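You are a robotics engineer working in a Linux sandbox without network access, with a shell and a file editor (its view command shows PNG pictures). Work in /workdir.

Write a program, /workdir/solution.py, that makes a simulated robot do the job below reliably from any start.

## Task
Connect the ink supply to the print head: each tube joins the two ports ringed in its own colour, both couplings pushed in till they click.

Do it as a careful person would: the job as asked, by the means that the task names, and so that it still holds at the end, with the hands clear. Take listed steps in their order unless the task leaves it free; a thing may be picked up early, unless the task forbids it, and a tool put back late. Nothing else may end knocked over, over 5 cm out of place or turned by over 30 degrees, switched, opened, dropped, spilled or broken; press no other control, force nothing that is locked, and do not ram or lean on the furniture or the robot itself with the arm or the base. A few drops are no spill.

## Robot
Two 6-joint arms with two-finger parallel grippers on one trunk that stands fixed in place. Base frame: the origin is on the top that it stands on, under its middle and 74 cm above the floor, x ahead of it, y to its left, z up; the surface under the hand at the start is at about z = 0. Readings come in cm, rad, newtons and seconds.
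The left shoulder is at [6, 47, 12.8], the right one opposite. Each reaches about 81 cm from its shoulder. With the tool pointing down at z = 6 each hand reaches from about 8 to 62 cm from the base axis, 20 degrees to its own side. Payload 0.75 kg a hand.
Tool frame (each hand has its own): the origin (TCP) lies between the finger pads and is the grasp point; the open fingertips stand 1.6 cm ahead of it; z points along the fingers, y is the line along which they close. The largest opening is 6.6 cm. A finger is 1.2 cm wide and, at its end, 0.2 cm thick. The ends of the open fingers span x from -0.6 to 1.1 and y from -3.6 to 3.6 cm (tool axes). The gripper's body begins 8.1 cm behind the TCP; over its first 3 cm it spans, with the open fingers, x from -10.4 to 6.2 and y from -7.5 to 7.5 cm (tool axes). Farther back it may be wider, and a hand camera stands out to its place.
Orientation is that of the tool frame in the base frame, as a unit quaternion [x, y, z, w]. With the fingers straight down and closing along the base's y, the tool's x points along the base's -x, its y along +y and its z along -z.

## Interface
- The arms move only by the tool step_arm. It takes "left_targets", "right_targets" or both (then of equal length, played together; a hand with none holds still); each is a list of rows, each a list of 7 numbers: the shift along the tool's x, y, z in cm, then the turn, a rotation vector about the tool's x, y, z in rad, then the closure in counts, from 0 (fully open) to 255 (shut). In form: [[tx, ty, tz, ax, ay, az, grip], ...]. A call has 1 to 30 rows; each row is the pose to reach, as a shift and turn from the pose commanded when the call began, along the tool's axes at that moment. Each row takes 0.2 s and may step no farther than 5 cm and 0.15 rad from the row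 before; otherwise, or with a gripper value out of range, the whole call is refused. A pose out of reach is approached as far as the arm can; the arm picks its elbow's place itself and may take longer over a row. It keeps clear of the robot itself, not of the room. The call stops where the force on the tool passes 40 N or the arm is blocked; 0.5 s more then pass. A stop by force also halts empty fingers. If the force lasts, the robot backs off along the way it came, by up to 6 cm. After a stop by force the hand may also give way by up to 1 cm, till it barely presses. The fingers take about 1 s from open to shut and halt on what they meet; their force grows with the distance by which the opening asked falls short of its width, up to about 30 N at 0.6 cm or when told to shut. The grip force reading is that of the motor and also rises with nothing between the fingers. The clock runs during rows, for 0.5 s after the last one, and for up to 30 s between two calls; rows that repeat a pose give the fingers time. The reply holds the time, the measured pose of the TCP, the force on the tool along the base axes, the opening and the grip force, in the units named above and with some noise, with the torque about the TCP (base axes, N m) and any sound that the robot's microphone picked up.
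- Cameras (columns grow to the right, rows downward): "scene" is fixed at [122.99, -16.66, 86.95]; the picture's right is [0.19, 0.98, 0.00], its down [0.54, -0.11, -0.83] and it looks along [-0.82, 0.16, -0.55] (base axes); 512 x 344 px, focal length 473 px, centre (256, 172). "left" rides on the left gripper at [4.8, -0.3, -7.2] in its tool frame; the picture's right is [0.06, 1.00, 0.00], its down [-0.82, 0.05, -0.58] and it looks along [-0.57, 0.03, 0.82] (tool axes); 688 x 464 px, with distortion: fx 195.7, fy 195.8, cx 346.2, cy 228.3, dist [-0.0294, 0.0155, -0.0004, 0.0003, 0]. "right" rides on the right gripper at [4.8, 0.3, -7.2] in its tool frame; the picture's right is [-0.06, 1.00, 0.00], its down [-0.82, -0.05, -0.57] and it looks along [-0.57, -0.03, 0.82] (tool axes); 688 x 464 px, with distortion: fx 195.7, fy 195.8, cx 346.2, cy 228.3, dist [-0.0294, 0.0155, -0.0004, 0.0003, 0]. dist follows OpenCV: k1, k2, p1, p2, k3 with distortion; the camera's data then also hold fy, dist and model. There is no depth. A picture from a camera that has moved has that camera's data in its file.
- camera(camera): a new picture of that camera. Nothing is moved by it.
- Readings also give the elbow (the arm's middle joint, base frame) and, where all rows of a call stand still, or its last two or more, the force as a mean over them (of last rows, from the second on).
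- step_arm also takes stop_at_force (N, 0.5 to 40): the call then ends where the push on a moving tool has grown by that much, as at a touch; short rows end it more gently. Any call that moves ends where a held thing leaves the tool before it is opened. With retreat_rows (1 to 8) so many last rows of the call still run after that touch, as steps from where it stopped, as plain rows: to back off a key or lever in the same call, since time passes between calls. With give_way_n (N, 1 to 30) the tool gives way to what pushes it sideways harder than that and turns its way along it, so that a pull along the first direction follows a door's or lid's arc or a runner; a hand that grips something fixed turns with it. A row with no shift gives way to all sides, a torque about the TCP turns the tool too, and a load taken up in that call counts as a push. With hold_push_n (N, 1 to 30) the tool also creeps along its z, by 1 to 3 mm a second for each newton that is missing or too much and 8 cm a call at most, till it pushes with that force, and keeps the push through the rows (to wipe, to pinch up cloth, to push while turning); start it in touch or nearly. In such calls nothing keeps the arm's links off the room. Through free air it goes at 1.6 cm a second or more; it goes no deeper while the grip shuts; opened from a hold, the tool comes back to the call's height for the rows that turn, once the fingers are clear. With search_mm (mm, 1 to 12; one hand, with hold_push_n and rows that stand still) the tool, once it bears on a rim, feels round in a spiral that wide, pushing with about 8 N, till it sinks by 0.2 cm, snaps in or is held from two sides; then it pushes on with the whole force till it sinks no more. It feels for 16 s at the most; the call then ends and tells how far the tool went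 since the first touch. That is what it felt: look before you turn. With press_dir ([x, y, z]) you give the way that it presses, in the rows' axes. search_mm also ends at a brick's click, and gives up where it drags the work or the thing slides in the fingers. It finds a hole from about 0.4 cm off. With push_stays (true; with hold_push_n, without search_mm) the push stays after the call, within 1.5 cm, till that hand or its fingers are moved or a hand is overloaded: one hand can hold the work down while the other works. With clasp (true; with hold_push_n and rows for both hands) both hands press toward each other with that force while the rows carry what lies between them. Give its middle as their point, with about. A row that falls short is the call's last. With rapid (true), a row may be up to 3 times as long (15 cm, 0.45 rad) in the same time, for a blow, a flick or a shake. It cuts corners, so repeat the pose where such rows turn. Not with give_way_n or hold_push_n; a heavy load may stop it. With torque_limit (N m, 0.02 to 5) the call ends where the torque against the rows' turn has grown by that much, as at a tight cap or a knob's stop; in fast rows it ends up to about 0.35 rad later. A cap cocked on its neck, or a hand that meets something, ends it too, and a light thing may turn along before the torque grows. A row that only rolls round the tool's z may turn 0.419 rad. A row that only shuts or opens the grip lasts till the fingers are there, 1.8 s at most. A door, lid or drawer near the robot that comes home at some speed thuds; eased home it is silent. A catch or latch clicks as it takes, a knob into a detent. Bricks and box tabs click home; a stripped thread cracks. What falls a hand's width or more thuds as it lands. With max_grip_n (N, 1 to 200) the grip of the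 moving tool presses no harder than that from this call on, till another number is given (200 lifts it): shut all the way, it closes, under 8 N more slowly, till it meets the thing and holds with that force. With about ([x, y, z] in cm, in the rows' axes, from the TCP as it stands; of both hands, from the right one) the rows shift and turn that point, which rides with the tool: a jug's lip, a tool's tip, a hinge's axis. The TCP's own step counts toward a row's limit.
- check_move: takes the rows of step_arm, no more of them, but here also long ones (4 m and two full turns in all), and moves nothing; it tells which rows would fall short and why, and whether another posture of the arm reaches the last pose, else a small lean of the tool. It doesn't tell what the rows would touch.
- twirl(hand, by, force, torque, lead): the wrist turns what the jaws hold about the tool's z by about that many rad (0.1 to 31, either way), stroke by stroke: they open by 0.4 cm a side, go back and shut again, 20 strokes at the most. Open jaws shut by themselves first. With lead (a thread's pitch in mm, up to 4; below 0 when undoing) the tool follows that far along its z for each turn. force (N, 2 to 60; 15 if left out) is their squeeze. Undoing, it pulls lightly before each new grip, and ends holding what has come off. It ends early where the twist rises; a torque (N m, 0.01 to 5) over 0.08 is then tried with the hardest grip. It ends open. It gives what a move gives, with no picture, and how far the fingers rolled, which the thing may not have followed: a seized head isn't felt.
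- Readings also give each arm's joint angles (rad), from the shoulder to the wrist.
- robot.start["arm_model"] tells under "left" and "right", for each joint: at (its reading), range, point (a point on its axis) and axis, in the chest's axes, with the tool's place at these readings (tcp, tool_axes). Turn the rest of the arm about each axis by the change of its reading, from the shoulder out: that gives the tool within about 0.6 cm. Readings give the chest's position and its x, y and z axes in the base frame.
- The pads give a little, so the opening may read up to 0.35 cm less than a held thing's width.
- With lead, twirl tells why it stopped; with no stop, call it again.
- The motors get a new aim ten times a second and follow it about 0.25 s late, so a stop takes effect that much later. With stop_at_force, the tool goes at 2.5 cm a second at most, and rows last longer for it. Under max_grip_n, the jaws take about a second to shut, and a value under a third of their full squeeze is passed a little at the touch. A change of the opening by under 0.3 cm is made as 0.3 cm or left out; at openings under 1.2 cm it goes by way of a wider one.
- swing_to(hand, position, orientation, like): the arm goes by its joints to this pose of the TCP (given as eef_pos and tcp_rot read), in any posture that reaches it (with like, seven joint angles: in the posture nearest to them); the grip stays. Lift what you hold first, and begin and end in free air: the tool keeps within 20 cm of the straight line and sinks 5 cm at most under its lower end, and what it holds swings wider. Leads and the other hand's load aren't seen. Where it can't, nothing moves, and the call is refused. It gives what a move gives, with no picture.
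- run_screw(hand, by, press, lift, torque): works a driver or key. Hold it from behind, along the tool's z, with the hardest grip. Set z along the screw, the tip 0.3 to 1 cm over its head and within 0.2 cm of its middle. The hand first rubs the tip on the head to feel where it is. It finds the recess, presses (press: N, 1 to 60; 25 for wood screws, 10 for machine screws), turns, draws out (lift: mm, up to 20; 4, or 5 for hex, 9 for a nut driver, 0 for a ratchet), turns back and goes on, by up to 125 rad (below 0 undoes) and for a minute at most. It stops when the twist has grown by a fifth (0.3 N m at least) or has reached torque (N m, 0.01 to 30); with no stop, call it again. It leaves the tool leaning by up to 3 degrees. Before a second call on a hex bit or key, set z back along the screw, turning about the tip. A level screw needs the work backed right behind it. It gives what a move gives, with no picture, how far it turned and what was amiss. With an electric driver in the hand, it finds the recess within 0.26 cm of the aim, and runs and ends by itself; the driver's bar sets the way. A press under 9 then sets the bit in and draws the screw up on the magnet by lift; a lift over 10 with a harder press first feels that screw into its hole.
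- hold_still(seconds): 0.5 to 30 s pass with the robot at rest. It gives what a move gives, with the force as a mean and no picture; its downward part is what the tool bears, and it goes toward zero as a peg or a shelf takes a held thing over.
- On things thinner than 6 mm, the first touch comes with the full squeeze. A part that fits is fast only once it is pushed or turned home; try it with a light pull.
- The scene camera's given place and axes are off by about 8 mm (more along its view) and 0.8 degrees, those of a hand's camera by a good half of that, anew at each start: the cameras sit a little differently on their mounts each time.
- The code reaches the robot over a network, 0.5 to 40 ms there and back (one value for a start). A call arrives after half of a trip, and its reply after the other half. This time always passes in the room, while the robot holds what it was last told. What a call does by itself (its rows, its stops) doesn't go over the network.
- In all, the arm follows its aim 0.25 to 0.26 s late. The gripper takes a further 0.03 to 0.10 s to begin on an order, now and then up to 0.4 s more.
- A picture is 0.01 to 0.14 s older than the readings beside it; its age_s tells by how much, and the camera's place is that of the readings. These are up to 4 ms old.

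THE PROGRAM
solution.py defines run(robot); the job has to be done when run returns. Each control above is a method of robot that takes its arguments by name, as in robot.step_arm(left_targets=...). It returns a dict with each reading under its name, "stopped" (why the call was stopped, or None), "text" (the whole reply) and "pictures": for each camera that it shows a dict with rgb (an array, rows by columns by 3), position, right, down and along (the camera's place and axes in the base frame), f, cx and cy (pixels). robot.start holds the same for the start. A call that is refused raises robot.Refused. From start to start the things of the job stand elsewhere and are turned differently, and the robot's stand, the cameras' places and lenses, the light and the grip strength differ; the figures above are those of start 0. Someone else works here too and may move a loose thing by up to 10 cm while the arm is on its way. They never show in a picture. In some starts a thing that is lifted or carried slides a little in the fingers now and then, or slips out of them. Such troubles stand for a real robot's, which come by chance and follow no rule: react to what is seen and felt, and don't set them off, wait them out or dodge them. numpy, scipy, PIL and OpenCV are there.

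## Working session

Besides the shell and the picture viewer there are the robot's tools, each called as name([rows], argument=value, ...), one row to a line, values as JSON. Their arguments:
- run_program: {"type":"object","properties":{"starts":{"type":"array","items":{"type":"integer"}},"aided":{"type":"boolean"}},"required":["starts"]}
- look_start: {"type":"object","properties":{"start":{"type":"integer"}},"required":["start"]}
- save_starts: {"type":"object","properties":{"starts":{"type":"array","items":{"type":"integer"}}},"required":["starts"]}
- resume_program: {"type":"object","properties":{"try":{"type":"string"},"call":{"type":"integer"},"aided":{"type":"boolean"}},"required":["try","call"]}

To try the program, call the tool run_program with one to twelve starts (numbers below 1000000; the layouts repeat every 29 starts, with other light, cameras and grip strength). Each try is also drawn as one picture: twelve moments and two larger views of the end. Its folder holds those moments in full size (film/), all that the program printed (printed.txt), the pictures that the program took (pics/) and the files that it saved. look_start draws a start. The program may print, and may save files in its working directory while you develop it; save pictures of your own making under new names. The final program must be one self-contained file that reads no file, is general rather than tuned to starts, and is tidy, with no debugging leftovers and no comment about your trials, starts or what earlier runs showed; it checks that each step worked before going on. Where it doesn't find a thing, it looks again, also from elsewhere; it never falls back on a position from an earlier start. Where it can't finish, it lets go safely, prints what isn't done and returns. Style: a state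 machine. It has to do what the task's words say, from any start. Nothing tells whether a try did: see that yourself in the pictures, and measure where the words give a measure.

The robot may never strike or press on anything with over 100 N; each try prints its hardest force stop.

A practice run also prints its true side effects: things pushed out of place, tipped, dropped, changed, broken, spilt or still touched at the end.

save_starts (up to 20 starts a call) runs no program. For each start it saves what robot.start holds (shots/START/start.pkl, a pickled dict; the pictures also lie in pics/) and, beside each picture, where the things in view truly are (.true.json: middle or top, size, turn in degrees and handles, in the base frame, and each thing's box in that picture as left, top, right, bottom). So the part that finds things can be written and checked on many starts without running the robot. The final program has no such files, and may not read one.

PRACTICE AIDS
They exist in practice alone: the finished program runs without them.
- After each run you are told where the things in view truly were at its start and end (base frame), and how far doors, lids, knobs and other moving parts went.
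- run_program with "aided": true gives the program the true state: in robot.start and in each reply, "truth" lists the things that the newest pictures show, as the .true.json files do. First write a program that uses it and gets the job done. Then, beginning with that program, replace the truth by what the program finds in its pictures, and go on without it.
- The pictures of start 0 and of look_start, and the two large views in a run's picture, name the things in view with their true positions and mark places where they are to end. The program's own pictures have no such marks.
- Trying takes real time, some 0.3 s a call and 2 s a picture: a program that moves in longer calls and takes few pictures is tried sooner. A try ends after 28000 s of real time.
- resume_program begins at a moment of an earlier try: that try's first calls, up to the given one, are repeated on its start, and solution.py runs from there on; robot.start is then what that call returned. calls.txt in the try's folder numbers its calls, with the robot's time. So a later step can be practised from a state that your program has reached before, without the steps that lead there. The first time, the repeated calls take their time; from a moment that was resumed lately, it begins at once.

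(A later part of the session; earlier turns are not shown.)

```bash
cd /workdir && ls && wc -l src/*.py && cat src/a_head.py src/b_arm.py
```

```text
__pycache__
build.sh
dev
pics
runs
shots
solution.py
src
start0
v
  113 src/a_head.py
  147 src/b_arm.py
   99 src/c_cam.py
  239 src/d_row.py
  128 src/e_map.py
  100 src/f_room.py
  462 src/g_job.py
 1288 total
"""Connect the ink supply to the print head: six tubes, twelve push-fit couplings.

Each arm serves the row of ports on its own side.  It first calibrates itself on the
coloured rings, then finds, picks up, aims and pushes home one coupling at a time.
Lengths are in cm, angles in rad, forces in N, all in the base frame.
"""
import collections
import itertools

import cv2
import numpy as np
from scipy import ndimage

SIDES = {'left': 1, 'right': -1}
COLOURS = ('blue', 'pink', 'yellow', 'green', 'white', 'black')
UP = np.array([0.0, 0.0, 1.0])

# Sizes of the parts.  Places along a coupling count from the middle of its body.
PORT_HEIGHT = 4.0
RING_RADIUS = 1.445
BODY_RADIUS = 0.7
BODY_HALF = 1.25
COLLAR_END = -2.05
STEM_END = 2.2
TUBE_RADIUS = 0.25

# The hand leans by this much toward the stem, so its camera looks straight down on it.
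LEAN = np.radians(35)
OPEN = 6.6


# ---------------------------------------------------------------- geometry

def rotation(vector):
    return cv2.Rodrigues(np.asarray(vector, float))[0]


def rotation_vector(matrix):
    skew = np.array([matrix[2, 1] - matrix[1, 2], matrix[0, 2] - matrix[2, 0],
                     matrix[1, 0] - matrix[0, 1]]) / 2
    sine = np.linalg.norm(skew)
    return skew * np.arctan2(sine, (np.trace(matrix) - 1) / 2) / max(sine, 1e-12)


def quaternion_matrix(quaternion):
    vector = np.array(quaternion[:3], float)
    sine = max(np.linalg.norm(vector), 1e-12)
    return rotation(vector / sine * 2 * np.arctan2(sine, quaternion[3]))


def squared_up(matrix):
    u, _, vt = np.linalg.svd(matrix)
    return u @ vt


def level(heading):
    return np.array([np.cos(heading), np.sin(heading), 0.0])


def wrapped(angle):
    return (angle + np.pi) % (2 * np.pi) - np.pi


def hand_axes(heading, lean=LEAN, roll=0.0):
    """Tool axes with x toward the heading, the fingers leaning that way, rolled about it."""
    ahead = level(heading)
    x = ahead * np.cos(lean) + UP * np.sin(lean)
    z = ahead * np.sin(lean) - UP * np.cos(lean)
    return rotation(ahead * roll) @ np.column_stack([x, np.cross(z, x), z])


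class Chain:
    """Kinematics of one arm."""

    def __init__(self, model, chest):
        self.joints = [i for i, axis in enumerate(model['axis']) if any(axis)]
        self.rest = np.array(model['at'])[self.joints]
        self.points = np.array(model['point'])[self.joints] + chest
        axes = np.array(model['axis'])[self.joints]
        self.axes = axes / np.linalg.norm(axes, axis=1, keepdims=True)
        self.limits = np.array(model['range'])[self.joints]
        self.tcp = np.array(model['tcp']) + chest
        self.tool = squared_up(np.array(model['tool_axes']).T)

    def links(self, q):
        """The tool's place and axes, and each joint's point and axis."""
        turn, shift, points, axes = np.eye(3), np.zeros(3), [], []
        for point, axis, angle in zip(self.points, self.axes, q - self.rest):
            points.append(turn @ point + shift)
            axes.append(turn @ axis)
            turn = turn @ rotation(axis * angle)
            shift = points[-1] - turn @ point
        return turn @ self.tcp + shift, turn @ self.tool, np.array(points), np.array(axes)

    def pose(self, q):
        return self.links(q)[:2]

    def jacobian(self, q, point):
        points, axes = self.links(q)[2:]
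        return np.vstack([np.cross(axes, point - points).T, axes.T])

    def solve(self, place, tool, seed):
        """Joint angles near the seed that reach the pose, or None."""
        q = np.array(seed, float)
        for _ in range(25):
            at, turn, points, axes = self.links(q)
            error = np.r_[place - at, rotation_vector(tool @ turn.T)]
            if np.abs(error).max() < 1e-4:
                return q
            jacobian = np.vstack([np.cross(axes, at - points).T, axes.T])
            step = np.linalg.lstsq(jacobian, error, rcond=None)[0]
            q += step * min(1.0, 0.4 / np.abs(step).max())
        return None


# ---------------------------------------------------------------- one arm

class Arm:
    """An arm with soft, sticking joints whose readings are off by constant angles.

    q holds the joint readings, q + offset the true angles and aim the commanded ones.
    A joint that moves trails its aim by sag + direction * slack; both are learnt.
    """

    STIFFNESS = np.array([50.0, 190.0, 160.0, 70.0, 55.0, 12.0])

    def __init__(self, robot, side):
        self.robot, self.side, self.sign = robot, side, SIDES[side]
        self.chain = Chain(robot.start['arm_model'][side], robot.start['chest position'])
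        self.offset = np.zeros(6)
        self.grip = 0
        self.trail = np.array([[0, -4, 2, 0, 0, 0], [2.5, 12, 8.5, 4.5, 5.5, 3.5]]).T * 1e-3
        self.trail_cov = np.array([np.diag([4e-3, 0.3 * s]) ** 2 for s in self.trail[:, 1]])
        self.read(robot.start)
        self.aim = self.q.copy()

    def read(self, reply):
        self.reply = reply
        angles = np.array(self.reading('joint angles'))[self.chain.joints]
        solved = self.chain.solve(np.array(self.reading('eef_pos')),
                                  quaternion_matrix(self.reading('tcp_rot')), angles)
        self.q = angles if solved is None else solved

    def reading(self, name):
        return self.reply[f'{self.side}_{name}']

    def pose(self):
        return self.chain.pose(self.q + self.offset)

    def posture(self, place, tool, seed=None):
        """Joint readings, within the limits, at which the tool truly has this pose."""
        if seed is None:
            seed = self.chain.rest.copy()
            wrist = place - 20 * tool[:, 2] - self.chain.points[0]
            rest_wrist = self.chain.points[4] - self.chain.points[0]
            seed[0] -= wrapped(np.arctan2(wrist[1], wrist[0])
                               - np.arctan2(rest_wrist[1], rest_wrist[0]))
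            turn = self.chain.pose(seed)[1].T @ tool
            seed[5] += np.arctan2(turn[1, 0] - turn[0, 1], turn[0, 0] + turn[1, 1])
        q = self.chain.solve(np.asarray(place, float), tool, seed + self.offset)
        if q is None:
            return None
        q = q - self.offset
        q[5] = wrapped(q[5])
        margin = np.array([0.05, 0.05, 0.2, 0.05, 0.03, 0.05])
        low, high = self.chain.limits.T
        return q if np.all((q > low + margin) & (q < high - margin)) and q[4] > 0.15 else None

    def send(self, aims, **options):
        """Plays the aims as rows; returns why the arm was stopped, if it was."""
        rows = []
        for aim in aims:
            before = rows[-1] if rows else self.aim
            (p0, r0), (p1, r1) = self.chain.pose(before), self.chain.pose(aim)
            count = int(max(np.linalg.norm(p1 - p0) / 4.4, np.abs(aim - before).max() / 0.2,
                            np.linalg.norm(rotation_vector(r0.T @ r1)) / 0.135)) + 1
            rows += [before + (aim - before) * (k + 1) / count for k in range(count)]
        for first in range(0, len(rows), 30):
            place, tool = self.chain.pose(self.aim)
            batch = rows[first:first + 30]
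            targets = [[*map(float, tool.T @ (p - place)), *map(float, rotation_vector(tool.T @ r)),
                        self.grip] for p, r in map(self.chain.pose, batch)]
            self.read(self.robot.step_arm(**{f'{self.side}_targets': targets}, **options))
            reset = self.reply['stopped'] or 'now the measured one' in self.reply['text']
            self.aim = self.q.copy() if reset else batch[-1]
            trace(self)  #dbg
            if self.reply['stopped']:
                return self.reply['stopped']
        return None

    def lead(self, start, goal, otherwise):
        """By how much each aim has to lead for its joint to get from start to goal."""
        way = goal - start
        moving = self.trail[:, 0] + np.sign(way) * self.trail[:, 1]
        return np.where(np.abs(way) > 1.2e-3, moving, otherwise)

    def learn(self, moved, last_way):
        for j in range(6):
            self.trail_cov[j, 0, 0] += (3e-4 + 4e-3 * np.abs(moved).max()) ** 2
            if abs(moved[j]) > 2.5e-3 and abs(last_way[j]) > 2.5e-3:
                row = np.array([1.0, np.sign(last_way[j])])
                spread = self.trail_cov[j] @ row
                gain = spread / (row @ spread + 1.5e-3 ** 2)
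                surprise = self.aim[j] - self.q[j] - row @ self.trail[j]
                self.trail[j] += gain * np.clip(surprise, -0.01, 0.01)
                self.trail_cov[j] -= np.outer(gain, spread)

    def follow(self, postures, free=True, **options):
        """Goes through the postures and comes to rest in the last one, in spite of friction."""
        start, goal = self.q.copy(), postures[-1]
        before = postures[-2] if len(postures) > 1 else start
        lead = self.lead(before, goal, self.aim - start if len(postures) == 1 else self.trail[:, 0])
        ease = goal + (before - goal) * min(0.25, 0.015 / max(np.abs(goal - before).max(), 1e-9))
        aims = [q + self.trail[:, 0] for q in postures[:-2]] + [before + lead, ease + lead, goal + lead]
        stopped = self.send(aims, **options)
        if free and not stopped:
            self.learn(self.q - start, goal - before)
        return stopped

    def route(self, poses):
        """Postures that take the TCP on straight lines through the poses, or None."""
        postures = [self.q]
        for place, tool in poses:
            start = postures[-1]
            goal = self.posture(place, tool)
            if goal is None:
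                return None
            origin, turn = self.chain.pose(start + self.offset)
            count = int(max(np.linalg.norm(place - origin) / 4.0, np.abs(goal - start).max() / 0.11,
                            np.linalg.norm(rotation_vector(turn.T @ tool)) / 0.11)) + 1
            for k in range(1, count):
                between = start + (goal - start) * k / count
                q = self.posture(origin + (place - origin) * k / count,
                                 self.chain.pose(between + self.offset)[1], between)
                if q is not None:
                    postures.append(q)
            postures.append(goal)
        return postures[1:]

    def go(self, *poses, **options):
        """Moves through the poses (place, tool axes); tells whether it got to the end."""
        postures = self.route([(np.asarray(p, float), r) for p, r in poses])
        return postures is not None and not self.follow(postures, **options)

    def want_opening(self, opening):
        """The fingers go to this opening along with the next move."""
        self.grip = float(np.interp(opening, [0, 2.24, 3.8, OPEN], [255, 170, 110, 0]))

    def set_opening(self, opening):
        self.want_opening(opening)
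        self.send([self.aim])

    def ease_off(self):
        """The aim at which the arm stays where it is without pressing."""
        return self.q + self.trail[:, 0]

    def pressing(self, q, point, force):
        """The aim at which the arm, standing at q, presses with this force at the point."""
        torques = self.chain.jacobian(q + self.offset, point)[:3].T @ force / 100
        return q + self.trail[:, 0] + torques / self.STIFFNESS
```

```bash
cd /workdir && cat src/f_room.py src/g_job.py
```

```text
# ---------------------------------------------------------------- keeping clear

def mirrored(points):
    points = np.array(points, float)
    return np.vstack([points, points * [1, -1, 1]])


def finger_ends(opening):
    return mirrored([[-0.6, opening / 2 + 0.1, 1.6], [0.85, opening / 2 + 0.1, 1.6]])


def hand_hull(opening):
    """Points on the outside of the fingers and of the gripper's body, in the tool frame."""
    fingers = [[side * (0.7 + 1.9 * t), opening / 2 + 0.25 + 2.5 * t, 1.6 - 6.3 * t]
               for side in (-1, 1) for t in np.linspace(0, 1, 5)]
    rail = [[x, y, z] for x in (-2.5, 2.5) for y in (0, 2.5, 5, 7.5) for z in (-8, -10.3)]
    mounts = [[6.2, 1.2, -8.1], [6.2, 1.2, -9.6], [-7, 2.5, -12], [-11.4, 0, -10.3],
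              [-11.4, 2.5, -10.3], [-12.6, 2.5, -12.8], [-9, 2.5, -14.6]]
    wrist = [[x, 4, z] for x in (-4, 4) for z in (-16, -23)]
    return mirrored(fingers), mirrored(rail + mounts + wrist)


class Room:
    """The boxes, the arms' feet and the couplings that are home."""

    FOOT_RADIUS = 12.0
    BOX_HEIGHT, TALL_HEIGHT, SET_BACK = 7.6, 20.0, 0.8

    def __init__(self, arms):
        self.feet = [arm.chain.points[0, :2] for arm in arms]
        self.rows = {}
        self.home = set()

    def hides(self, points, eye):
        hidden = np.zeros(points.shape[:-1], bool)
        for row in self.rows.values():
            hidden |= row.hides(points, eye)
        for foot in self.feet:
            hidden |= np.linalg.norm(points[..., :2] - foot, axis=-1) < self.FOOT_RADIUS + 0.5
        return hidden

    def gap(self, points, side):
        """Distance of the nearest point from anything hard but the table."""
        gaps = []
        for owner, row in self.rows.items():
            out, along, _ = row.local(points).T
            doubt = 0.0 if owner == side else 1.2
            beyond = np.abs(along + 1.5 * SIDES[owner]) - row.half_length - 1.5
            for depth, top in ((0, self.BOX_HEIGHT), (self.SET_BACK, self.TALL_HEIGHT)):
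                apart = np.column_stack([out + depth, beyond, points[:, 2] - top])
                gaps.append(np.linalg.norm(apart.clip(0), axis=1) + apart.max(1).clip(max=0) - doubt)
            for colour in (colour for s, colour in self.home if s == owner):
                nearest = row.port(colour) + np.outer(out.clip(0, 4.0), row.out)
                gaps.append(np.linalg.norm(points - nearest, axis=1) - BODY_RADIUS - doubt)
        for foot in self.feet:
            radius = np.where(points[:, 2] < 4, self.FOOT_RADIUS, 8.0)
            gaps.append(np.linalg.norm(points[:, :2] - foot, axis=1) - radius)
        return float(np.min(gaps))

    def clearance(self, arm, q, opening):
        place, tool, joints, _ = arm.chain.links(q + arm.offset)
        fingers, body = (place + points @ tool.T for points in hand_hull(opening))
        forearm = joints[2] + np.outer(np.linspace(0, 1, 6), joints[4] - joints[2])
        return min(self.gap(np.vstack([fingers, body]), arm.side),
                   self.gap(forearm, arm.side) - 3.5, body[:, 2].min() - 0.5,
                   arm.sign * body[:, 1].min() + 32 if arm.sign > 0 else 32 - body[:, 1].max())


class Grasp:
    """A way to come down on a thing whose middle lies at this pose (x, y, heading)."""

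    HOVER = 6.0

    def __init__(self, pose, lean=LEAN, roll=0.0, flipped=False, opening=2.8):
        self.pose, self.style = np.array(pose, float), (lean, roll, flipped, opening)
        self.opening = opening
        heading = pose[2] + np.pi * flipped
        self.tool = hand_axes(heading, lean, roll)
        self.up = rotation(level(heading) * roll) @ UP
        pinch = np.array([-0.1, 0, 0.9]) if abs(lean) < 0.5 else np.array([-0.2, 0, 1.05])
        place = np.r_[pose[:2], BODY_RADIUS] - self.tool @ pinch
        self.place = place - self.up * (place + finger_ends(opening) @ self.tool.T)[:, 2].min() / self.up[2]

    def above(self, height):
        return self.place + height * self.up, self.tool

    def moved(self, pose):
        return Grasp(pose, *self.style)

    def clearance(self, arm, room):
        """The least gap on the way down; negative where it is out of reach."""
        gaps = []
        for height, opening in ((0, self.opening), (3, self.opening), (self.HOVER, OPEN)):
            q = arm.posture(*self.above(height))
            gaps.append(-1.0 if q is None else room.clearance(arm, q, opening))
            if gaps[-1] < 0:
                break
        return min(gaps)


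# ---------------------------------------------------------------- the job

class Job:
    """The state machine.  Each state is a method that returns the next one."""

    MAX_TRIES = 9

    def __init__(self, robot):
        self.arms = {side: Arm(robot, side) for side in SIDES}
        self.eyes = {side: Eye(arm) for side, arm in self.arms.items()}
        self.room = Room(self.arms.values())
        self.side, self.colour = 'left', None
        self.plans = []
        self.lying = {}
        self.tries = collections.Counter()
        self.to_clear, self.order = [], []
        self.clearing = False

    def run(self):
        state = self.calibrate
        while state:
            dbg('STATE', state.__name__, self.side, self.colour)  #dbg
            state = state()

    # ------------------------------------------------------------ helpers

    @property
    def arm(self):
        return self.arms[self.side]

    @property
    def eye(self):
        return self.eyes[self.side]

    @property
    def row(self):
        return self.room.rows[self.side]

    @property
    def end(self):
        return self.side, self.colour

    def travel(self, place, tool, height=11.0):
        """Moves up, over and down to the pose by a way that is clear; tells whether it got there."""
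        arm, place = self.arm, np.asarray(place, float)
        here, turn = arm.pose()
        opening = max(arm.reading('opening'), OPEN * (arm.grip == 0))
        face = max([row.middle[0] for row in self.room.rows.values()], default=0)
        best = None
        for out, top in ((0, height), (9, height), (14, height), (9, 7), (19, height + 5), (0, 0)):
            ways = [(np.maximum(p, [face + out, -np.inf, top]), r) for p, r in ((here, turn), (place, tool))]
            poses = [way for way, end in zip(ways, (here, place)) if np.linalg.norm(way[0] - end) > 0.8]
            postures = arm.route(poses + [(place, tool)])
            if postures is None:
                continue
            gaps = [self.room.clearance(arm, q, opening) for q in [arm.q] + postures]
            spare = min(gaps) - min(1.5, gaps[0], gaps[-1]) + 0.1
            if best is None or spare > best[0]:
                best = spare, min(gaps), postures
            if spare >= 0:
                break
        if best is None or (best[0] < 0 and best[1] < 0.4):
            dbg('NO WAY', place, best and best[:2])  #dbg
            return False
        return not arm.follow(best[2])

    def park(self):
        self.arm.want_opening(OPEN)
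        foot = self.arm.chain.points[0]
        return self.travel([foot[0] + 24, foot[1] - 3 * self.arm.sign, 22], hand_axes(np.pi, 0.35))

    def take_turn(self, side):
        if side != self.side:
            self.park()
            self.side, self.plans = side, []

    def look_down(self):
        plan = Plan(self.eye.look(), self.eye.fingers, self.room)
        self.plans.insert(0, plan)
        return plan

    def survey(self, far, across=22.0):
        """Looks at the near or the far half of the table, and notes the couplings there."""
        self.arm.want_opening(OPEN)
        place = [self.row.middle[0] + (24 if far else 18), across * self.arm.sign, 19]
        if not self.travel(place, hand_axes(np.pi, 0.0 if far else 0.44)):
            return {}
        plan = self.look_down()
        seen = {colour: self.loose_end(plan, colour) for colour in COLOURS
                if (self.side, colour) not in self.room.home}
        seen = {colour: pose for colour, pose in seen.items() if pose is not None}
        self.lying.update({(self.side, colour): pose for colour, pose in seen.items()})
        return seen

    def loose_end(self, plan, colour):
        """The pose of the coupling of this colour that this arm is to take, if it is in view."""
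        other = 'left' if self.side == 'right' else 'right'
        found = plan.couplings(colour)
        if (other, colour) in self.room.home:
            row = self.room.rows[other]
            plugged = plan.view.on_plane(plan.view.pixels(row.port(colour) + BODY_HALF * row.out),
                                         UP * BODY_RADIUS, UP)
            found = [item for item in found if np.linalg.norm(item[1][:2] - plugged[:2]) > 4]
        else:
            found = [item for item in found if self.arm.sign * item[1][1] > -2]
        found = [pose for likeness, pose in found if likeness > found[0][0] - 0.3]
        return max(found, key=lambda pose: self.arm.sign * pose[1], default=None)

    def clutter(self, poses):
        """How much lies where the fingers come down at each pose; unseen places count as some."""
        points = laid(patch((-1.8, 1.8), (0.9, 1.8), 0.3), poses)
        amount = np.full(points.shape[:-1], 0.15)
        for plan in reversed(self.plans):
            others, seen = plan.clutter(self.colour, points)
            amount[seen] = others[seen]
        return amount.mean(-1)

    def workable(self, pose, margin=0.7):
        return Grasp(pose).clearance(self.arm, self.room) > margin

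    def shifting_grasp(self, pose):
        """The most upright grasp that can take the coupling just to move it, or None."""
        styles = sorted(itertools.product((0, 15, -15, 30), (0, 8, -8, 16, -16, 24, -24), (False, True)),
                        key=lambda s: 0.4 * abs(s[0]) + abs(s[1]) + 3 * s[2])
        for lean, roll, flipped in styles:
            grasp = Grasp(pose, np.radians(lean), np.radians(roll), flipped, 2.6 - abs(roll) / 55)
            if grasp.clearance(self.arm, self.room) > 0.7:
                return grasp
        return None

    def free_spot(self, grasp, around=None):
        """A clear place nearby from which the coupling can be taken properly, or None."""
        pose = grasp.pose if around is None else around
        anchor = pose[:2] - 15 * level(pose[2])[:2]
        poses = np.array([[*(anchor + length * level(pose[2] + swing)[:2]), pose[2] + 0.9 * swing]
                          for swing in np.arange(-1.3, 1.31, 0.05) for length in np.arange(9, 20, 1.0)])
        costs = (25 * self.clutter(poses) + 0.06 * np.linalg.norm(poses[:, :2] - pose[:2], axis=1)
                 + 0.08 * np.abs(np.linalg.norm(poses[:, :2] - anchor, axis=1) - 14.5))
        out = self.row.local(np.c_[poses[:, :2], 0 * costs])[:, 0]
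        for i in np.argsort(costs):
            if 8.5 < out[i] < 26 and self.arm.sign * poses[i, 1] > 2 and self.workable(poses[i], 2.2):
                if grasp.moved(poses[i]).clearance(self.arm, self.room) > 1:
                    dbg('spot', poses[i], costs[i])  #dbg
                    return grasp.moved(poses[i])
        return None

    def touch_down(self, grasp):
        """Lowers the fingertips till they touch; gives how far above the table they stopped."""
        arm = self.arm
        arm.go(grasp.above(2.0), grasp.above(0.45))
        postures = [arm.posture(*grasp.above(height)) for height in np.arange(0.3, -0.65, -0.15)]
        if all(q is not None for q in postures):
            lead = arm.lead(postures[0], postures[-1], arm.aim - arm.q)
            arm.send([q + lead for q in postures], stop_at_force=6)
        height = (arm.pose()[0] - grasp.place)[2]
        dbg('touch', arm.pose()[0] - grasp.place, arm.reply['stopped'] and arm.reply['stopped'][:70], arm.reading('contact_force'))  #dbg
        return height

    def take(self, grasp):
        """Comes down and shuts the fingers; tells whether they hold a coupling."""
        self.arm.want_opening(grasp.opening)
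        height = self.touch_down(grasp)
        self.arm.want_opening(0)
        self.arm.send([self.arm.ease_off()] * 3)
        self.arm.set_opening(0)
        dbg('took', height, self.arm.reading('opening'), self.arm.reading('grip_force'))  #dbg
        return self.holding()

    def holding(self):
        return 0.95 < self.arm.reading('opening') < 1.6

    def let_go(self, up=UP):
        self.arm.set_opening(2.6)
        place, tool = self.arm.pose()
        self.arm.go((place + 5 * up, tool))

    def put_down(self, grasp):
        if self.travel(*grasp.above(3.5), height=6) and self.holding():
            self.arm.go(grasp.above(0.35))
        self.let_go(grasp.up)

    # ------------------------------------------------------------ states

    def calibrate(self):
        """Each arm finds its row of ports and learns its own errors from the rings."""
        self.side = 'right'
        for side in ('left', 'right'):
            self.take_turn(side)
            arm, eye, views = self.arm, self.eye, []
            for x, y, z in ((33, 16, 17), (30, 12, 14), (30, 21, 14), (38, 16, 22), (35, 8, 16)):
                self.travel([x, y * arm.sign, z], hand_axes(np.pi))
                views.append(eye.look())
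                eye.row = find_row(views[-1], arm.sign)
                if eye.row and eye.note(views[-1], 1.0):
                    break
            else:
                print(f'No ports were found on the {side}.')
                return self.finish
            eye.fit()
            self.room.rows[side] = row = eye.row
            for out, along, z, turn in ((13, 3, 11, -0.7), (10, 8, 9, -0.2), (13, 4, 7, -1.0),
                                        (8, -8, 8, 0), (13, -6, 7, 0.9), (6.5, 6, 7, 0), (18, 6, 19, 0)):
                place = row.middle + row.axes @ [out, along * arm.sign, z - PORT_HEIGHT]
                if self.travel(place, hand_axes(np.pi + turn * arm.sign), height=0):
                    views.append(eye.look())
                    if eye.note(views[-1], 1.0):
                        eye.fit()
            eye.find_fingers(views)
            eye.fit()
            dbg('calib', len(eye.sightings), np.degrees(arm.offset), eye.mount[:3], row.place, eye.misfit.std())  #dbg
            if len(eye.sightings) < 4:
                print(f'The {side} arm saw too little of its ports.')
                return self.finish
            self.survey(far=False)
            self.survey(far=True)
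        return self.make_order

    def make_order(self):
        """Couplings close to a box are moved out first; then the nearest tube goes first."""
        def out(end):
            pose = self.lying.get(end)
            return 15 if pose is None else pose[0] - self.room.rows[end[0]].middle[0]

        self.to_clear = sorted((end for end in self.lying if out(end) < 9),
                               key=lambda end: (end[0] != self.side, -out(end)))
        self.order = sorted(COLOURS, key=lambda colour: sum(out((side, colour)) for side in SIDES))
        dbg('order', self.to_clear, self.order, self.lying)  #dbg
        return self.choose

    def choose(self):
        self.clearing = bool(self.to_clear)
        if self.clearing:
            side, self.colour = self.to_clear.pop(0)
        else:
            ends = [(side, colour) for colour in self.order
                    for side in sorted(SIDES, key=lambda side: side != self.side)
                    if (side, colour) not in self.room.home and self.tries[side, colour] < self.MAX_TRIES]
            if not ends:
                return self.finish
            side, self.colour = min(ends, key=lambda end: self.tries[end] // 5)
        self.take_turn(side)
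        self.spent = 0
        return self.find

    def find(self):
        """Looks for the coupling, first where it was last seen, and decides how to get at it."""
        self.spent += 1
        if self.spent > 5:
            return self.choose
        self.tries[self.end] += not self.clearing
        last = self.lying.get(self.end)
        far = last is not None and last[0] - self.row.middle[0] > 17
        self.plans = []
        for across, half in itertools.product((22, 8, 35), (far, not far)):
            self.pose = self.survey(half, across).get(self.colour)
            if self.pose is not None:
                break
        else:
            return self.choose
        dbg('found', self.pose)  #dbg
        if self.workable(self.pose, 1.0):
            self.grasp = Grasp(self.pose)
            return self.choose if self.clearing else self.pick
        self.grasp = self.shifting_grasp(self.pose)
        return self.shift if self.grasp else self.sweep

    def look_close(self):
        """Hovers over the coupling and sets the grasp by a new picture; False if it is gone."""
        for _ in range(3):
            if not self.travel(*self.grasp.above(Grasp.HOVER)):
                return False
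            poses = [pose for _, pose in self.look_down().couplings(self.colour)
                     if np.linalg.norm(pose[:2] - self.grasp.pose[:2]) < 11]
            if not poses:
                return False
            change = poses[0] - self.grasp.pose
            dbg('close', poses[0], change, self.clutter(poses[0][None]))  #dbg
            self.lying[self.end] = poses[0]
            self.grasp = self.grasp.moved(poses[0])
            if self.grasp.clearance(self.arm, self.room) < 0.4:
                return False
            if np.linalg.norm(change[:2]) < 2 and abs(wrapped(change[2])) < 0.35:
                return True
        return False

    def sweep(self):
        """Hooks the shut fingers behind the tube and draws it away from the box."""
        row, arm = self.row, self.arm
        behind = np.r_[self.pose[:2], 0] - 3.1 * level(self.pose[2])
        out, along, _ = row.local(behind)
        if out > 7:
            return self.choose
        start = row.middle + row.axes @ [max(out - 1.6, 0.4), along, 0]
        for turn in (1, -1):
            heading = row.place[2] + turn * arm.sign * np.pi / 2
            grasp = Grasp([*start[:2], heading], 0.0, 0.64 * turn * arm.sign, opening=0.0)
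            grasp.place += (start - grasp.place - 1.6 * grasp.tool[:, 2]) * [1, 1, 0]
            dbg('sweep', out, start, grasp.clearance(arm, self.room))  #dbg
            if grasp.clearance(arm, self.room) > 0:
                break
        else:
            return self.choose
        arm.want_opening(0)
        if self.travel(*grasp.above(4)):
            self.touch_down(grasp)
            place = arm.pose()[0]
            low = np.r_[place[:2], min(place[2] + 0.05, grasp.place[2] + 0.1)]
            way = max(6.0 - row.local(start)[0], 3.0) * row.out
            arm.go(*[(low + way * k / 4, grasp.tool) for k in range(1, 5)], free=False)
            arm.go((low + way - 1.0 * row.out + UP, grasp.tool), (low + way + 5 * UP, grasp.tool))
        return self.find

    def shift(self):
        """Moves a coupling that cannot be taken properly to a free spot."""
        if not self.look_close():
            return self.find
        dbg('style', np.degrees(self.grasp.style[:2]), self.grasp.style[2:])  #dbg
        spot = self.free_spot(self.grasp)
        if spot is None:
            return self.choose
        if self.take(self.grasp):
            self.arm.go(self.grasp.above(3.5))
            self.put_down(spot)
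            self.lying[self.end] = spot.pose
        else:
            self.let_go(self.grasp.up)
        return self.find

    def pick(self):
        if not self.look_close():
            return self.find
        if not self.take(self.grasp):
            self.let_go()
            return self.find
        place, tool = self.arm.pose()
        ahead = level(np.arctan2(tool[1, 0], tool[0, 0]))
        middle = place + ahead * ((np.r_[self.grasp.pose[:2], 0] - place) @ ahead)
        middle[2] = (place + finger_ends(1.3) @ tool.T)[:, 2].min() + BODY_RADIUS
        middle += ahead * (front_edge(self.eye.look(), middle, ahead) or 0)
        self.held = tool.T @ (middle - place) * [1, 0, 1]
        self.held_axis = tool.T @ ahead * [1, 0, 1]
        dbg('held', self.held, self.held_axis, truth_of(self.colour, middle))  #dbg
        self.arm.go((place + 1.5 * UP, tool), (place + 5 * UP - 1.5 * ahead, tool))
        return self.carry

    def tip(self):
        place, tool = self.arm.pose()
        return place + tool @ (self.held + STEM_END * self.held_axis)

    def aimed(self, depth, aside=(0, 0), pitch=0.0, yaw=0.0):
        """The tool's pose with the stem's tip so deep in the port, and so far aside of it."""
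        lean = np.arctan2(self.held_axis[2], self.held_axis[0])
        tool = hand_axes(self.row.place[2] + np.pi + yaw, lean + pitch)
        tip = self.port + self.row.axes @ [-depth, *aside]
        return tip - tool @ (self.held + STEM_END * self.held_axis), tool

    def off_port(self):
        """The tip's depth in the port and its distance aside of it (along the row, up)."""
        out, *aside = (self.tip() - self.port) @ self.row.axes
        return -out, np.array(aside)

    def sight_port(self):
        """Takes the port's place and the coupling's seat in the fingers from a new picture."""
        view = self.eye.look()
        sighting = sight_row(view, self.row, 0.15)
        if sighting:
            seen = sighting[0]
            self.port = view.place + view.axes @ seen.axes.T @ (self.row.port(self.colour) - seen.place)
        place, tool = self.arm.pose()
        slide = front_edge(view, place + tool @ self.held, tool @ self.held_axis)
        if slide is not None:
            self.held = self.held + slide * self.held_axis
        dbg('sight', sighting and self.port - self.row.port(self.colour), slide, *self.off_port(), truth_of(self.colour, self.port))  #dbg
        return sighting is not None

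    def carry(self):
        self.port = self.row.port(self.colour)
        arrived = self.travel(*self.aimed(-3.2, (0, 1.2)), height=9)
        if not self.holding():
            self.let_go()
            return self.find
        if not arrived:
            return self.lay_back
        self.arm.go(self.aimed(-1.6))
        self.sight_port()
        self.misses = [(0, 0), (0, 0.2), (0, -0.2), (0, 0.4), (0, -0.4), (0.2, 0), (-0.2, 0)]
        return self.enter

    def enter(self):
        """Feels for the hole with the stem's tip, at the next place that is to be tried."""
        if not self.misses:
            return self.lay_back
        self.aside = np.array(self.misses.pop(0))
        arm = self.arm
        if self.off_port()[0] > -1.0:
            arm.go(self.aimed(-1.3, self.aside))
        for depth in (-0.7, -0.45, -0.25):
            arm.go(self.aimed(depth, self.aside))
            dbg('near', *self.off_port(), arm.trail.T.ravel() * 1e3)  #dbg
            if depth > -0.5 and np.abs(self.off_port()[1] - self.aside).max() < 0.06:
                break
        arm.go(self.aimed(0.1, self.aside), self.aimed(0.6, self.aside), free=False)
        dbg('entry', self.aside, *self.off_port(), arm.reading('contact_force'), truth_now(self))  #dbg
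        if not self.holding():
            self.let_go()
            return self.find
        return self.push if self.off_port()[0] > 0.25 else self.enter

    def push(self):
        """Pushes along the port's axis, rocking about the tip if need be, till it clicks."""
        arm = self.arm
        depth, aside = self.off_port()
        for force, rocks in ((12, [(0, 0)] * 2), (13, [(2, 0), (4, 0), (6, 0), (6, 0)]),
                             (13, [(3, 0), (0, 0), (-2, 0), (-4, 0), (-6, 0), (-6, 0)])):
            aims = []
            for pitch, yaw in rocks:
                q = arm.posture(*self.aimed(depth, aside, np.radians(pitch), np.radians(yaw)))
                if not aims and force == 12:
                    aims.append(arm.pressing(q, self.port, -0.5 * force * self.row.out))
                aims.append(arm.pressing(q, self.port, -force * self.row.out))
            arm.send(aims + aims[-1:])
            dbg('push', *self.off_port(), np.degrees(rotation_vector(arm.pose()[1] @ self.aimed(0)[1].T)), arm.reading('contact_force'), 'snap' in arm.reply['text'], arm.reply['stopped'], truth_now(self))  #dbg
            if 'snap' in arm.reply['text']:
                return self.release
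            if arm.reply['stopped'] or not self.holding():
                break
        arm.send([arm.ease_off()])
        arm.go(self.aimed(-1.6), free=False)
        self.sight_port()
        self.misses = self.misses[:2]
        return self.enter

    def release(self):
        arm = self.arm
        arm.send([(arm.aim + arm.ease_off()) / 2, arm.ease_off()])
        self.room.home.add(self.end)
        arm.set_opening(2.3)
        place, tool = arm.pose()
        arm.go((place + 1.5 * UP + 0.5 * self.row.out, tool), (place + 6 * UP + 3 * self.row.out, tool))
        dbg('HOME', self.end, truth_now(self))  #dbg
        return self.choose

    def lay_back(self):
        """Lays the coupling down again, to take it anew."""
        if self.off_port()[0] > -3:
            self.arm.go(self.aimed(-3.2, (0, 1.2)))
        spot = self.free_spot(self.grasp) or self.grasp
        self.put_down(spot)
        self.lying[self.end] = spot.pose
        return self.find

    def finish(self):
        self.park()
        for side, colour in itertools.product(SIDES, COLOURS):
            if (side, colour) not in self.room.home:
                print(f'Not done: the {colour} tube is not connected on the {side}.')


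def run(robot):
    Job(robot).run()
```

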